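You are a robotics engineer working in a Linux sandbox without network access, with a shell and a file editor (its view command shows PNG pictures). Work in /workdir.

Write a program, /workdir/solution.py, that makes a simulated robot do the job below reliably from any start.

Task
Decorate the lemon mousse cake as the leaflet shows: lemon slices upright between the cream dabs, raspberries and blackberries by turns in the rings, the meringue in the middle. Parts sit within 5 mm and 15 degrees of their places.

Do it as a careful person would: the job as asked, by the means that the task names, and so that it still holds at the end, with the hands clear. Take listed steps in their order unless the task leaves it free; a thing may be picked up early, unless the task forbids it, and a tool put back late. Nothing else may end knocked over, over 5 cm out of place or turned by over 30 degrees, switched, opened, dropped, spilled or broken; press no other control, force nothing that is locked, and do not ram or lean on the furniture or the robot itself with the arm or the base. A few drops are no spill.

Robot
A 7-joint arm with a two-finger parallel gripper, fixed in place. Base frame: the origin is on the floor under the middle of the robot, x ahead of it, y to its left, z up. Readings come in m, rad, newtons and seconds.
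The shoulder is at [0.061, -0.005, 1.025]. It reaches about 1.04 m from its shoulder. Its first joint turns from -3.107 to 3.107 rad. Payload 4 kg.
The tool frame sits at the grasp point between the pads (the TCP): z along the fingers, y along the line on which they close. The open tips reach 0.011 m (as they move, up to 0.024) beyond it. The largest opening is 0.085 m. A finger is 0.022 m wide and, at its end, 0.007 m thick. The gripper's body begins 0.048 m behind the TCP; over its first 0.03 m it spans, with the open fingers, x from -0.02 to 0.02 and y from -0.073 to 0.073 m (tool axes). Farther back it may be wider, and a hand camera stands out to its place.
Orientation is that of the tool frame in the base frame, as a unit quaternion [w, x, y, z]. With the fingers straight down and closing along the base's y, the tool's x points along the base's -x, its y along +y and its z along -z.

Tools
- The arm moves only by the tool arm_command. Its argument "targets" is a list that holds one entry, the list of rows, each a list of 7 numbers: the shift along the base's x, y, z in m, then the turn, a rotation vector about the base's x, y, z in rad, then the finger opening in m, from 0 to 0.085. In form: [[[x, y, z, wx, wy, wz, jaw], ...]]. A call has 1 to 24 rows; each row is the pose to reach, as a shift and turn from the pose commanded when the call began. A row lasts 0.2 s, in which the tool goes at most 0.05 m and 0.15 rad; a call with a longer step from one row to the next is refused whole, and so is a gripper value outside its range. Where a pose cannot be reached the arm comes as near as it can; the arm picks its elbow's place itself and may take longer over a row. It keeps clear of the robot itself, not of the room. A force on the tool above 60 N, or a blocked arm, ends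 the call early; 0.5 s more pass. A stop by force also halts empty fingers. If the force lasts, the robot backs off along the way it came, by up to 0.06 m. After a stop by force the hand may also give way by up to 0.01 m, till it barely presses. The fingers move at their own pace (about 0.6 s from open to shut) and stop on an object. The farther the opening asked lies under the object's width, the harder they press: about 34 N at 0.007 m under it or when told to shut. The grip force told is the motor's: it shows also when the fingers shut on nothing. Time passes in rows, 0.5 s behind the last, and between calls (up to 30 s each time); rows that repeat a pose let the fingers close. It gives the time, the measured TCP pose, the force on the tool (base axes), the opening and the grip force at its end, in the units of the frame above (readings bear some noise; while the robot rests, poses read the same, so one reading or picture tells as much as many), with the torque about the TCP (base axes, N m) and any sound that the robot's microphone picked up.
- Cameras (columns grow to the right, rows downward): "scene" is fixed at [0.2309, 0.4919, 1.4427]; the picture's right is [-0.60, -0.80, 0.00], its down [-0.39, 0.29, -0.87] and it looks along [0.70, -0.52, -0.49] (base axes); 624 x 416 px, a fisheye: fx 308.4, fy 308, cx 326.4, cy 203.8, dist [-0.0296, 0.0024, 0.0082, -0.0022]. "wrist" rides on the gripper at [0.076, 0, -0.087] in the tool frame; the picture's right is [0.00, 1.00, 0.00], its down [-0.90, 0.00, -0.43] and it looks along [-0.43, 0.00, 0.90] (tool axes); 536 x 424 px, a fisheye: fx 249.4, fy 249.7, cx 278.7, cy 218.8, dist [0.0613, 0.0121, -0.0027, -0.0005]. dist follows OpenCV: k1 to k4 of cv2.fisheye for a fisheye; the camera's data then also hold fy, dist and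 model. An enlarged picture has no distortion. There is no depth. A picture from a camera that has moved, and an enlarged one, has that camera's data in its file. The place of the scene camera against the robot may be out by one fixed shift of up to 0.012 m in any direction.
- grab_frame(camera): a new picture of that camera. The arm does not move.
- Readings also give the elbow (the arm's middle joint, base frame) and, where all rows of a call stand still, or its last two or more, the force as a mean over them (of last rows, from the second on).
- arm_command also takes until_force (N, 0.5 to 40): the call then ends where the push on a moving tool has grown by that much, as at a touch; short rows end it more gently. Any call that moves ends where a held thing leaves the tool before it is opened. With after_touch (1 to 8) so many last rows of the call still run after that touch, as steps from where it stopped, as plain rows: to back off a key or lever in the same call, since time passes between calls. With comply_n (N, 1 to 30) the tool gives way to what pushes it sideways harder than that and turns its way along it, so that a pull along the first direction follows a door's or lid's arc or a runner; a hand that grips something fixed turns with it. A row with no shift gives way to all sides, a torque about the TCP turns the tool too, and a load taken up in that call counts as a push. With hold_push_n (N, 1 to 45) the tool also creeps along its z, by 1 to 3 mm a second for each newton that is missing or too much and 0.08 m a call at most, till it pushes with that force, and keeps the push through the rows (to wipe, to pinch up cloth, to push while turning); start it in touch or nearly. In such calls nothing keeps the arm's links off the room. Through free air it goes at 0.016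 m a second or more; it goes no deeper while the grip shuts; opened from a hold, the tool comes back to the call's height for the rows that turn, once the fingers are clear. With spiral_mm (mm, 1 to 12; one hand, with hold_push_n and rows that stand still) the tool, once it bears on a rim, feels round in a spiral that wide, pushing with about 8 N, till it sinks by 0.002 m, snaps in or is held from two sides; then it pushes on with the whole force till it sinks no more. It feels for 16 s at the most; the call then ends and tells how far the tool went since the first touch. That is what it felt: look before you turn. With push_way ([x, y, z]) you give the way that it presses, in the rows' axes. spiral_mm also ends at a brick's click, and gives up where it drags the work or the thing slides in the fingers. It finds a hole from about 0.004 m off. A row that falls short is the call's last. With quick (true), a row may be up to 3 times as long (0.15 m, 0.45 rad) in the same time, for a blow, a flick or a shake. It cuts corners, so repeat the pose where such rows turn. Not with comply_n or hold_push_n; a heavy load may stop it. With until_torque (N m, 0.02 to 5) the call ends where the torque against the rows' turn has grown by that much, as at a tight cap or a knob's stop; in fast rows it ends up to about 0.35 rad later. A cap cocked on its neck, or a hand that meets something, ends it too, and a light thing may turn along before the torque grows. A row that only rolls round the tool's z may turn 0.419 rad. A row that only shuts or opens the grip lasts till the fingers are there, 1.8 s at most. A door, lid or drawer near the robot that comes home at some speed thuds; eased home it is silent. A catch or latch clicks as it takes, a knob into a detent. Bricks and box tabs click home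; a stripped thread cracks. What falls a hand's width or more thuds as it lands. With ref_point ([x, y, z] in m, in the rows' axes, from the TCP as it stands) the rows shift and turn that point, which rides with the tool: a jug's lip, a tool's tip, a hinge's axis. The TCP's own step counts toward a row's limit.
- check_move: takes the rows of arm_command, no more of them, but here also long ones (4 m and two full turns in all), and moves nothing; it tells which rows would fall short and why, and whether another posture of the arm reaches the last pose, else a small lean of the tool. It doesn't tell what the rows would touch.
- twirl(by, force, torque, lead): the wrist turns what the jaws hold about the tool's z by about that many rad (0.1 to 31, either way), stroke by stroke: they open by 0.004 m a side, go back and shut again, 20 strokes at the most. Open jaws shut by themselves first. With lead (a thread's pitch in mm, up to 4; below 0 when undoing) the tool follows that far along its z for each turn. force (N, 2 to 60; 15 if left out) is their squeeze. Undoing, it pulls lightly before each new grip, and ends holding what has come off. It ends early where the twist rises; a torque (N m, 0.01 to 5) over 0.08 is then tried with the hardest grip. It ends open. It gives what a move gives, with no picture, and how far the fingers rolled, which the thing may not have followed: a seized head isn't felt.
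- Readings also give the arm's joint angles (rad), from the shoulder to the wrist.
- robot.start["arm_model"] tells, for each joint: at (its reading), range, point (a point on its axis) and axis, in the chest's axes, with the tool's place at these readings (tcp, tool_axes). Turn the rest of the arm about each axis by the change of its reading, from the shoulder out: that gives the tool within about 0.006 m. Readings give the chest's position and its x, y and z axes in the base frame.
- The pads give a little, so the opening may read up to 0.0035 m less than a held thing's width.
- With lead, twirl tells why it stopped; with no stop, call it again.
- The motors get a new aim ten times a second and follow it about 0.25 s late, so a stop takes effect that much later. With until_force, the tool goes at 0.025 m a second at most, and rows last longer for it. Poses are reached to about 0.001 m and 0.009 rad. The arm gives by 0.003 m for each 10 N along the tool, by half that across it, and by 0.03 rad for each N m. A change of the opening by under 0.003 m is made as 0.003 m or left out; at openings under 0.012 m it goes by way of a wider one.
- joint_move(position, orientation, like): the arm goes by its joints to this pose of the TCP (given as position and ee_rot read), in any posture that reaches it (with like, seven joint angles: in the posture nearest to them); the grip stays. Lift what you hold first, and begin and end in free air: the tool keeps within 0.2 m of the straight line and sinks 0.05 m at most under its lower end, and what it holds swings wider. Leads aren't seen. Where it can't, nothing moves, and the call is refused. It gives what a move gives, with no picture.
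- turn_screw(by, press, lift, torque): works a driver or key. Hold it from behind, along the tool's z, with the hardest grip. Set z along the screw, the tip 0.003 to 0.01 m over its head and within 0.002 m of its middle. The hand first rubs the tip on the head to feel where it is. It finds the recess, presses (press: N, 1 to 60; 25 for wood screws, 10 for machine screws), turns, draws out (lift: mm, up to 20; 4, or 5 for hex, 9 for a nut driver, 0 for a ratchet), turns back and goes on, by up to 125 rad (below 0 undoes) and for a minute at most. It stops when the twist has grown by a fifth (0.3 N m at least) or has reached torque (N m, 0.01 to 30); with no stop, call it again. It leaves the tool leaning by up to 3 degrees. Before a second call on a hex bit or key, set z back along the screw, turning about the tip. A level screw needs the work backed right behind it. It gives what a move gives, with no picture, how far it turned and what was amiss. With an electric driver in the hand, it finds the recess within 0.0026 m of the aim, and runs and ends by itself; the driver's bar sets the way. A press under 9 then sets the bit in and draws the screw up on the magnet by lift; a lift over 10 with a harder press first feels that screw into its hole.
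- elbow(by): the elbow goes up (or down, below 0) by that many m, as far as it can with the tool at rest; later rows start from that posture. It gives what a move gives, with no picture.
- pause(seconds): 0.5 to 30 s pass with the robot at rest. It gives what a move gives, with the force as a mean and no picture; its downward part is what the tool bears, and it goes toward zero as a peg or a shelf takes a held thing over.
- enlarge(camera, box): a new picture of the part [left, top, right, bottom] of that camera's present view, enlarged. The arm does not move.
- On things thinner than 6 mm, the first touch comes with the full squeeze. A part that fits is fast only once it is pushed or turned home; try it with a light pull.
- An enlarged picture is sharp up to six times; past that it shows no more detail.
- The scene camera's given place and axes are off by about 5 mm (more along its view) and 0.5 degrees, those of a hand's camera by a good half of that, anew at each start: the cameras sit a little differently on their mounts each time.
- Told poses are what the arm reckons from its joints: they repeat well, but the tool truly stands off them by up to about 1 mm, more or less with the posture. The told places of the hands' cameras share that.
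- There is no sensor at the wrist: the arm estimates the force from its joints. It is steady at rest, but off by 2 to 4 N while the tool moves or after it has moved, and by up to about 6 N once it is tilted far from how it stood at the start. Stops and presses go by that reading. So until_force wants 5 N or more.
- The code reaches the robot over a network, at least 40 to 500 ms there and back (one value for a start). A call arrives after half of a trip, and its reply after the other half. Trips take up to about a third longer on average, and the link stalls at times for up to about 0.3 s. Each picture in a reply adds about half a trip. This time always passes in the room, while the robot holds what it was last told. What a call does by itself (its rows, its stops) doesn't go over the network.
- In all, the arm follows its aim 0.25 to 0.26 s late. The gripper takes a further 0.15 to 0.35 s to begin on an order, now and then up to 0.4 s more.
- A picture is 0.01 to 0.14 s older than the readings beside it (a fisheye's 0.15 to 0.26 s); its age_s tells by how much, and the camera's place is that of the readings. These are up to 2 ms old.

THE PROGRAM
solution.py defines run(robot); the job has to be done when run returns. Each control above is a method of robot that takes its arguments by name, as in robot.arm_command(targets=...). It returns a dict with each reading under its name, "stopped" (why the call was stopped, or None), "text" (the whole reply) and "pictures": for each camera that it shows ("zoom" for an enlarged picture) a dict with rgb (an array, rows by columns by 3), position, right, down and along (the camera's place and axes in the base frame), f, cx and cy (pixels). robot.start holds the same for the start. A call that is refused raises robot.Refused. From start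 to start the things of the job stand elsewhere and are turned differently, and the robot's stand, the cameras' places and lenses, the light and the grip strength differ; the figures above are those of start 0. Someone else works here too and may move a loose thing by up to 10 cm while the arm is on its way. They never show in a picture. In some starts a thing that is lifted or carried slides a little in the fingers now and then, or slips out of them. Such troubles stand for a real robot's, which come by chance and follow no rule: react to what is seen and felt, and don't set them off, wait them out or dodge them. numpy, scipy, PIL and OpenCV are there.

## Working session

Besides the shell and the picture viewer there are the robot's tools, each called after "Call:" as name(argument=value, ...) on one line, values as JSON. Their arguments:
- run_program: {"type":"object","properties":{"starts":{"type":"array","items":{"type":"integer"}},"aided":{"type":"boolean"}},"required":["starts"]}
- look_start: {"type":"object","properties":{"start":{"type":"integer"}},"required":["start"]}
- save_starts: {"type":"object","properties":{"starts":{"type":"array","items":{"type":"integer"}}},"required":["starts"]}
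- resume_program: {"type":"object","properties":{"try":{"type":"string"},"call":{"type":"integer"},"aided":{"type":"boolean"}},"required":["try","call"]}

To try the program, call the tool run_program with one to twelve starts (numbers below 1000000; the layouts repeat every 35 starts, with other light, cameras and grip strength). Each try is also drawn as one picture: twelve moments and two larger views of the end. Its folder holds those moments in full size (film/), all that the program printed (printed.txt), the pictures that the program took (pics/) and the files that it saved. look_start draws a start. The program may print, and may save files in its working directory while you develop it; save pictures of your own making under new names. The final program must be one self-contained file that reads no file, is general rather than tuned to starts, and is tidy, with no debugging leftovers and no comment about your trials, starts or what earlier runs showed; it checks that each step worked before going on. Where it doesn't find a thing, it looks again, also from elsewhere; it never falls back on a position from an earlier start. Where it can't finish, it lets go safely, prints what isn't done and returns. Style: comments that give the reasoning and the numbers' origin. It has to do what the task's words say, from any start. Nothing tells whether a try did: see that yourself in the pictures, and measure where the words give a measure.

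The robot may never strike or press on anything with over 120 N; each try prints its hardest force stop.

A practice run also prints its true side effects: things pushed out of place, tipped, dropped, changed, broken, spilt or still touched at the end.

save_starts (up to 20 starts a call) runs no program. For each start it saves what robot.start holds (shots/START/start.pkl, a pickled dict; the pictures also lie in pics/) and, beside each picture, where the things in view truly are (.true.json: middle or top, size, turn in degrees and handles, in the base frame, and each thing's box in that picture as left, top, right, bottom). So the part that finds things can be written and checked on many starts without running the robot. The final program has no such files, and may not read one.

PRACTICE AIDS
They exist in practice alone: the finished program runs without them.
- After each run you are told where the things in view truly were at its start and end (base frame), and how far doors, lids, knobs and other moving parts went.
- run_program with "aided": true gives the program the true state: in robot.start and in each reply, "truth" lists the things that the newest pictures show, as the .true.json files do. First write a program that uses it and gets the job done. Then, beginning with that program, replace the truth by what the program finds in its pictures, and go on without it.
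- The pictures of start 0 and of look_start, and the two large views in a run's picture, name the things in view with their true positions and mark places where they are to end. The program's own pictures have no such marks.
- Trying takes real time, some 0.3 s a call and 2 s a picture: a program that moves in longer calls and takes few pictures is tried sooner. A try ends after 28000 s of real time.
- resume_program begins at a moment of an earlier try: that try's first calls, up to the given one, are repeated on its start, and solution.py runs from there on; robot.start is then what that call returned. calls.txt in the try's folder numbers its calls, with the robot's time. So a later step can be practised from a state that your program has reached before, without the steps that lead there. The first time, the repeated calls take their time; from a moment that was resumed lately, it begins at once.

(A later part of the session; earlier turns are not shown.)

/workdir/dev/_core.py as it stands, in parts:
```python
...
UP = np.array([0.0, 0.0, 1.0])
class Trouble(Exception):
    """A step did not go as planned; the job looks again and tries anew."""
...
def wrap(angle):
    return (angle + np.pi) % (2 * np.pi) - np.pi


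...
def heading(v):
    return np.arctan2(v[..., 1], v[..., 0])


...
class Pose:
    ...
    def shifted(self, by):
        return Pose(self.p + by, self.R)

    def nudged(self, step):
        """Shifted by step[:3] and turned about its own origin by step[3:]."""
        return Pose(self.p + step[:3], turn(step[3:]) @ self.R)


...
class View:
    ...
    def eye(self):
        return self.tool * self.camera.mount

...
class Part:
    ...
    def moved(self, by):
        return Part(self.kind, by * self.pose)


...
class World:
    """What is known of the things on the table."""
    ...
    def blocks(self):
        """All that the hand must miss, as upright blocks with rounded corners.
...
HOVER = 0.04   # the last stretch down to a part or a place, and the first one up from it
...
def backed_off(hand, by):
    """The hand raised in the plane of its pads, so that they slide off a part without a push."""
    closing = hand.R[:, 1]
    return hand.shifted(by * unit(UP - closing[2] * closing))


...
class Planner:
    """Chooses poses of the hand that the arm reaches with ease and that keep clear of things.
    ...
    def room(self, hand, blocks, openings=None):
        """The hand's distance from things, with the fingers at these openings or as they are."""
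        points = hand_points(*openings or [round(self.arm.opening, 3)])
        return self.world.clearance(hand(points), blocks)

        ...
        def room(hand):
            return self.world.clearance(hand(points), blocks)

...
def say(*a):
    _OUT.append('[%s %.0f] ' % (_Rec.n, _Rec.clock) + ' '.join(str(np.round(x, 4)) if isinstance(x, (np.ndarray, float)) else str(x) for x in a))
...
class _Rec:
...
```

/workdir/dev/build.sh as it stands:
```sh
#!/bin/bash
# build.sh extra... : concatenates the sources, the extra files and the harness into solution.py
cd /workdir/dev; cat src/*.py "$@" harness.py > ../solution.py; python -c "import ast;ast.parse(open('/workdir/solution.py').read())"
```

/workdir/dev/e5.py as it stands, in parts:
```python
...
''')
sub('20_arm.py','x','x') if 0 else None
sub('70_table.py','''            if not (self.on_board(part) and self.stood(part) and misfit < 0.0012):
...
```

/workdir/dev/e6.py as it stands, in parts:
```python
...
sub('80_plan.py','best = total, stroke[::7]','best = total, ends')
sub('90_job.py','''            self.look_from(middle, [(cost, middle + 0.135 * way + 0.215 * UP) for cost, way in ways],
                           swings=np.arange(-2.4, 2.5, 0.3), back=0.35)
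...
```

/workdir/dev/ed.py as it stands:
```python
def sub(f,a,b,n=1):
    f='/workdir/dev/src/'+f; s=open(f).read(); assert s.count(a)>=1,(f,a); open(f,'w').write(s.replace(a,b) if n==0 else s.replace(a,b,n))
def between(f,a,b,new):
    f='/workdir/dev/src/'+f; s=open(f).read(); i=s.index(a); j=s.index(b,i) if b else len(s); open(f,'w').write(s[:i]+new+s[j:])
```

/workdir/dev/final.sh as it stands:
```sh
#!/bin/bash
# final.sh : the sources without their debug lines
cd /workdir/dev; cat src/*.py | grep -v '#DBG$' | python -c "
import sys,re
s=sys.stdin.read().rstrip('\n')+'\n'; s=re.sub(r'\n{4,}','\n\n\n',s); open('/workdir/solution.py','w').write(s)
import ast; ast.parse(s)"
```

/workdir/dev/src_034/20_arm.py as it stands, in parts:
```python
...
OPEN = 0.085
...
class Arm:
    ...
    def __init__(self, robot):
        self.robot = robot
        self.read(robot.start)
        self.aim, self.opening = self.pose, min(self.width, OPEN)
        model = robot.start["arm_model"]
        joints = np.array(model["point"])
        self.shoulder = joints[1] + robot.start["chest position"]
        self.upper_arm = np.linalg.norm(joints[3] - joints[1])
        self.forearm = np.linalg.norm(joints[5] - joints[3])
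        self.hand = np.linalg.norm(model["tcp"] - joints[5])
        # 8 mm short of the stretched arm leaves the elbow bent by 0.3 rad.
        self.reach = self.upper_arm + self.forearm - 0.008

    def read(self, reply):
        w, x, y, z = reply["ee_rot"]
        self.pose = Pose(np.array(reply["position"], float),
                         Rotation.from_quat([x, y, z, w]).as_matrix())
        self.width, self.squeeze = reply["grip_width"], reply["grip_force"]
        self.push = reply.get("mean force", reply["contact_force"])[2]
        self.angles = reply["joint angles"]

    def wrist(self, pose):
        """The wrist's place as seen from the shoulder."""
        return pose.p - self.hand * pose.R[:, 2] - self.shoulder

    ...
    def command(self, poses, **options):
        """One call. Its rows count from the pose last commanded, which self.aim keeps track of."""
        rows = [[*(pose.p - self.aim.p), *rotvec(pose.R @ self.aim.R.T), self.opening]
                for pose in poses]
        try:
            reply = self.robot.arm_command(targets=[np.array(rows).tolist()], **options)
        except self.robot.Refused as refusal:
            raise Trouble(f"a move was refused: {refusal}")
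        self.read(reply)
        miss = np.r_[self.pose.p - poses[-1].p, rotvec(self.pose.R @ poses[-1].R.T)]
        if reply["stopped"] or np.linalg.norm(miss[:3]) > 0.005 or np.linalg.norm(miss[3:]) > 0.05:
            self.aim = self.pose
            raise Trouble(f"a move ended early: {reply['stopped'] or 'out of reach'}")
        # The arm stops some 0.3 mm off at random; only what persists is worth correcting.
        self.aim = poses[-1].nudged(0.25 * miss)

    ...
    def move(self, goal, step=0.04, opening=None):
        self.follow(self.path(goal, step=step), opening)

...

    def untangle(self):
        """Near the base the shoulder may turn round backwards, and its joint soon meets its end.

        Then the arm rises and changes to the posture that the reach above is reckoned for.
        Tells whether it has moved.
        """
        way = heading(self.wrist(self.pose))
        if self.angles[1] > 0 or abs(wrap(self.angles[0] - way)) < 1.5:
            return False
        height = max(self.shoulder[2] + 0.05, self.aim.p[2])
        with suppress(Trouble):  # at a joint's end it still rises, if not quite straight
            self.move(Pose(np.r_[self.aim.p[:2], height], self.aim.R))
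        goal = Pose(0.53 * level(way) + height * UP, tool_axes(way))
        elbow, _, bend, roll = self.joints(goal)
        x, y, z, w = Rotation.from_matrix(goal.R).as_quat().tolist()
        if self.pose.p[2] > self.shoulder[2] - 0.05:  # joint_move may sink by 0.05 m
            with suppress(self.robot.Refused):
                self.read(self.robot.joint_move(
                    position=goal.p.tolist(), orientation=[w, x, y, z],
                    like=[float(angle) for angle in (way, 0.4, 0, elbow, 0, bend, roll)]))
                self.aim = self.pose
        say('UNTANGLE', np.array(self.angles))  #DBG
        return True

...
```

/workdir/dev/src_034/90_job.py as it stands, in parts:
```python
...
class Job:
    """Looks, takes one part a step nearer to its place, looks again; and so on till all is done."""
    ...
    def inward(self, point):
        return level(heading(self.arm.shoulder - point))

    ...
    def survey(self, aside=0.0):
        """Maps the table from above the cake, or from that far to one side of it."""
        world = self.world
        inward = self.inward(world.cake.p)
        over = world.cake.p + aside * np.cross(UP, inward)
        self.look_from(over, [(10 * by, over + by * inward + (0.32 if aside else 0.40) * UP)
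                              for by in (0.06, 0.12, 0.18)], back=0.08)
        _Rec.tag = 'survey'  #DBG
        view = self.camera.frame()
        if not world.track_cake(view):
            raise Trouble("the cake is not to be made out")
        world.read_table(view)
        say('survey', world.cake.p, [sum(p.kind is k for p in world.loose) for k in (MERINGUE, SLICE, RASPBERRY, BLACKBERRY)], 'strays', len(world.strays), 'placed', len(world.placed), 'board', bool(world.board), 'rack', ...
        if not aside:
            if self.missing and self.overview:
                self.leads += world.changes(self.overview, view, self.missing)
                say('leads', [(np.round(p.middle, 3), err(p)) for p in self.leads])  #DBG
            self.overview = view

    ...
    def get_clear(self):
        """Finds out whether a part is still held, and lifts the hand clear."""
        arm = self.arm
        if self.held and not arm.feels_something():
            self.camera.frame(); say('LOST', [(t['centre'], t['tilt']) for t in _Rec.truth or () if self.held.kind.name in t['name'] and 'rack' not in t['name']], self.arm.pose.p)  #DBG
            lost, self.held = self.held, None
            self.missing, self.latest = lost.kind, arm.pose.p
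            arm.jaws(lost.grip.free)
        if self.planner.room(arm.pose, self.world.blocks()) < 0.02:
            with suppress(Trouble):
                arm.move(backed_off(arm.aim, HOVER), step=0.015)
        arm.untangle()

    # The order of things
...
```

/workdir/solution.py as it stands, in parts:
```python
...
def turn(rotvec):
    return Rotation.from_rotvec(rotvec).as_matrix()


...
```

```bash
cd /workdir/dev; cat ed.py; cat > e7.py <<'E'
from ed import *
sub('20_arm.py', '''        self.aim, self.opening = self.pose, min(self.width, OPEN)
''', '''        self.aim, self.opening = self.pose, min(self.width, OPEN)
        self.blocked = False  # whether a move has fallen short for the arm's own posture
''')
sub('20_arm.py', '''            self.aim = self.pose
            raise Trouble(f"a move ended early''', '''            self.aim, self.blocked = self.pose, not reply["stopped"]
            raise Trouble(f"a move ended early''')
sub('20_arm.py', '''    def untangle(self):
        """Near the base the shoulder may turn round backwards, and its joint soon meets its end.

        Then the arm rises and changes to the posture that the reach above is reckoned for.
        Tells whether it has moved.
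        """
        way = heading(self.wrist(self.pose))
        if self.angles[1] > 0 or abs(wrap(self.angles[0] - way)) < 1.5:
            return False
''', '''    def raise_elbow(self):
        """Over many moves the elbow wanders aside, where it may catch on the camera's mast."""
        with suppress(self.robot.Refused):
            self.read(self.robot.elbow(by=0.2))

    def untangle(self):
        """Near the base the shoulder may turn round backwards, and its joint soon meets its end.

        Then, or if it has been blocked, the arm rises and changes to the posture that the reach
        above is reckoned for. Tells whether it has moved.
        """
        way = heading(self.wrist(self.pose))
        if not self.blocked and (self.angles[1] > 0 or abs(wrap(self.angles[0] - way)) < 1.5):
            return False
''')
sub('20_arm.py', '''        say('UNTANGLE', np.array(self.angles))  #DBG
''', '''        self.blocked = False
        say('UNTANGLE', np.array(self.angles))  #DBG
''')
sub('90_job.py', '''        _Rec.tag = 'survey'  #DBG
''', '''        self.arm.raise_elbow()
        _Rec.tag = 'survey'  #DBG
''')
sub('90_job.py', '''        if self.planner.room(arm.pose, self.world.blocks()) < 0.02:
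            with suppress(Trouble):
                arm.move(backed_off(arm.aim, HOVER), step=0.015)
        arm.untangle()
''', '''        if arm.blocked:
            self.ease_off()
        if self.planner.room(arm.pose, self.world.blocks()) < 0.02:
            with suppress(Trouble):
                arm.move(backed_off(arm.aim, HOVER), step=0.015)
        arm.untangle()

    def ease_off(self):
        """An elbow caught on the mast behind it comes free once the wrist is some 30 mm further out.

        Tilting the hand does that with the fingertips at rest; a shift is the second choice.
        """
        arm, out = self.arm, -self.inward(self.arm.pose.p)
        for step in (np.r_[0, 0, 0, 0.1 * np.cross(UP, out)], np.r_[0.03 * out + 0.02 * UP, 0, 0, 0]):
            hand = arm.aim.nudged(step)
            if self.planner.room(hand, self.world.blocks()) > 0:
                with suppress(Trouble):
                    arm.move(hand)
                    break
        arm.raise_elbow()
''')
E
./py e7.py; cat > x_stuck.py <<'E'


def run(robot):
    job = Job(robot); arm = job.arm
    def tell(t): print(t, arm.pose.p.round(4), np.round(arm.angles, 2), arm.blocked)
    job.world = World(Pose(np.array([0.496, 0.383, 0.818]), np.eye(3)), arm.shoulder)
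    job.planner = Planner(arm, job.camera, job.world)
    try: arm.move(arm.aim.shifted(0.08 * UP))
    except Trouble as t: print(t)
    tell('before'); job.ease_off(); tell('eased'); job.get_clear(); tell('clear')
    arm.move(arm.aim.shifted(0.03 * UP)); tell('moved')
E
./build.sh x_stuck.py
```

```text
def sub(f,a,b,n=1):
    f='/workdir/dev/src/'+f; s=open(f).read(); assert s.count(a)>=1,(f,a); open(f,'w').write(s.replace(a,b) if n==0 else s.replace(a,b,n))
def between(f,a,b,new):
    f='/workdir/dev/src/'+f; s=open(f).read(); i=s.index(a); j=s.index(b,i) if b else len(s); open(f,'w').write(s[:i]+new+s[j:])
```

Call:
resume_program(try="036_start70028", call=159)

```text
start 70028: the program ran to its end; ended at 297 s after 0 calls; force stops 0; side effects: none; picture: runs/040_start70028/film.png
truly, at the start (base frame, m): lemon mousse cake middle [0.496, 0.383, 0.784], turned -105.0 degrees; lemon slice middle [0.357, 0.517, 0.76], turned -135.0 degrees; lemon slice middle [0.336, 0.538, 0.76], turned -135.0 degrees; lemon slice middle [0.314, 0.56, 0.76], turned -135.0 degrees; lemon slice middle [0.292, 0.582, 0.76], turned -135.0 degrees; lemon slice middle [0.27, 0.604, 0.76], turned -135.0 degrees; lemon slice middle [0.248, 0.626, 0.76], turned -135.0 degrees; raspberry middle [0.687, 0.247, 0.759], turned 50.0 degrees; blackberry middle [0.689, 0.305, 0.75], turned 137.0 degrees; raspberry middle [0.787, 0.13, 0.75], turned 50.0 degrees; blackberry middle [0.657, 0.172, 0.761], turned 142.0 degrees; raspberry middle [0.656, 0.108, 0.751], turned -168.0 degrees; blackberry middle [0.765, 0.221, 0.753], turned 91.0 degrees; toasted meringue middle [0.733, 0.175, 0.764], turned 135.0 degrees; fruit slice rack middle [0.303, 0.571, 0.748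], turned -45.0 degrees
truly, at the end (base frame, m): lemon mousse cake middle [0.496, 0.383, 0.784], turned -105.0 degrees; lemon slice middle [0.561, 0.401, 0.83], turned -165.0 degrees; lemon slice middle [0.513, 0.449, 0.83], turned -105.0 degrees; lemon slice middle [0.544, 0.336, 0.83], turned 135.0 degrees; lemon slice middle [0.292, 0.582, 0.76], turned -135.0 degrees; lemon slice middle [0.27, 0.604, 0.76], turned -135.0 degrees; lemon slice middle [0.248, 0.626, 0.76], turned -135.0 degrees; raspberry middle [0.687, 0.247, 0.759], turned 50.0 degrees; blackberry middle [0.689, 0.305, 0.75], turned 137.0 degrees; raspberry middle [0.787, 0.13, 0.75], turned 50.0 degrees; blackberry middle [0.657, 0.172, 0.761], turned 142.0 degrees; raspberry middle [0.656, 0.108, 0.751], turned -168.0 degrees; blackberry middle [0.765, 0.221, 0.753], turned 91.0 degrees; toasted meringue middle [0.497, 0.384, 0.834], turned 167.0 degrees; fruit slice rack middle [0.303, 0.571, 0.748], turned -45.0 degrees; china berry board middle [0.684, 0.19, 0.744], turned -45.0 degrees
Traceback (most recent call last):
  File "solution.py", line 2259, in run
    try: _main(_Rec(robot))
         ~~~~~^^^^^^^^^^^^^
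  File "solution.py", line 2218, in run
    job = Job(robot); arm = job.arm
  File "solution.py", line 1762, in __init__
    self.camera = Camera(robot, self.arm)
                  ~~~~~~^^^^^^^^^^^^^^^^^
  File "solution.py", line 420, in __init__
    self.lens = self.view(robot.start["pictures"]["wrist"])
                          ~~~~~~~~~~~~~~~~~~~~~~~^^^^^^^^^
KeyError: 'wrist'
```

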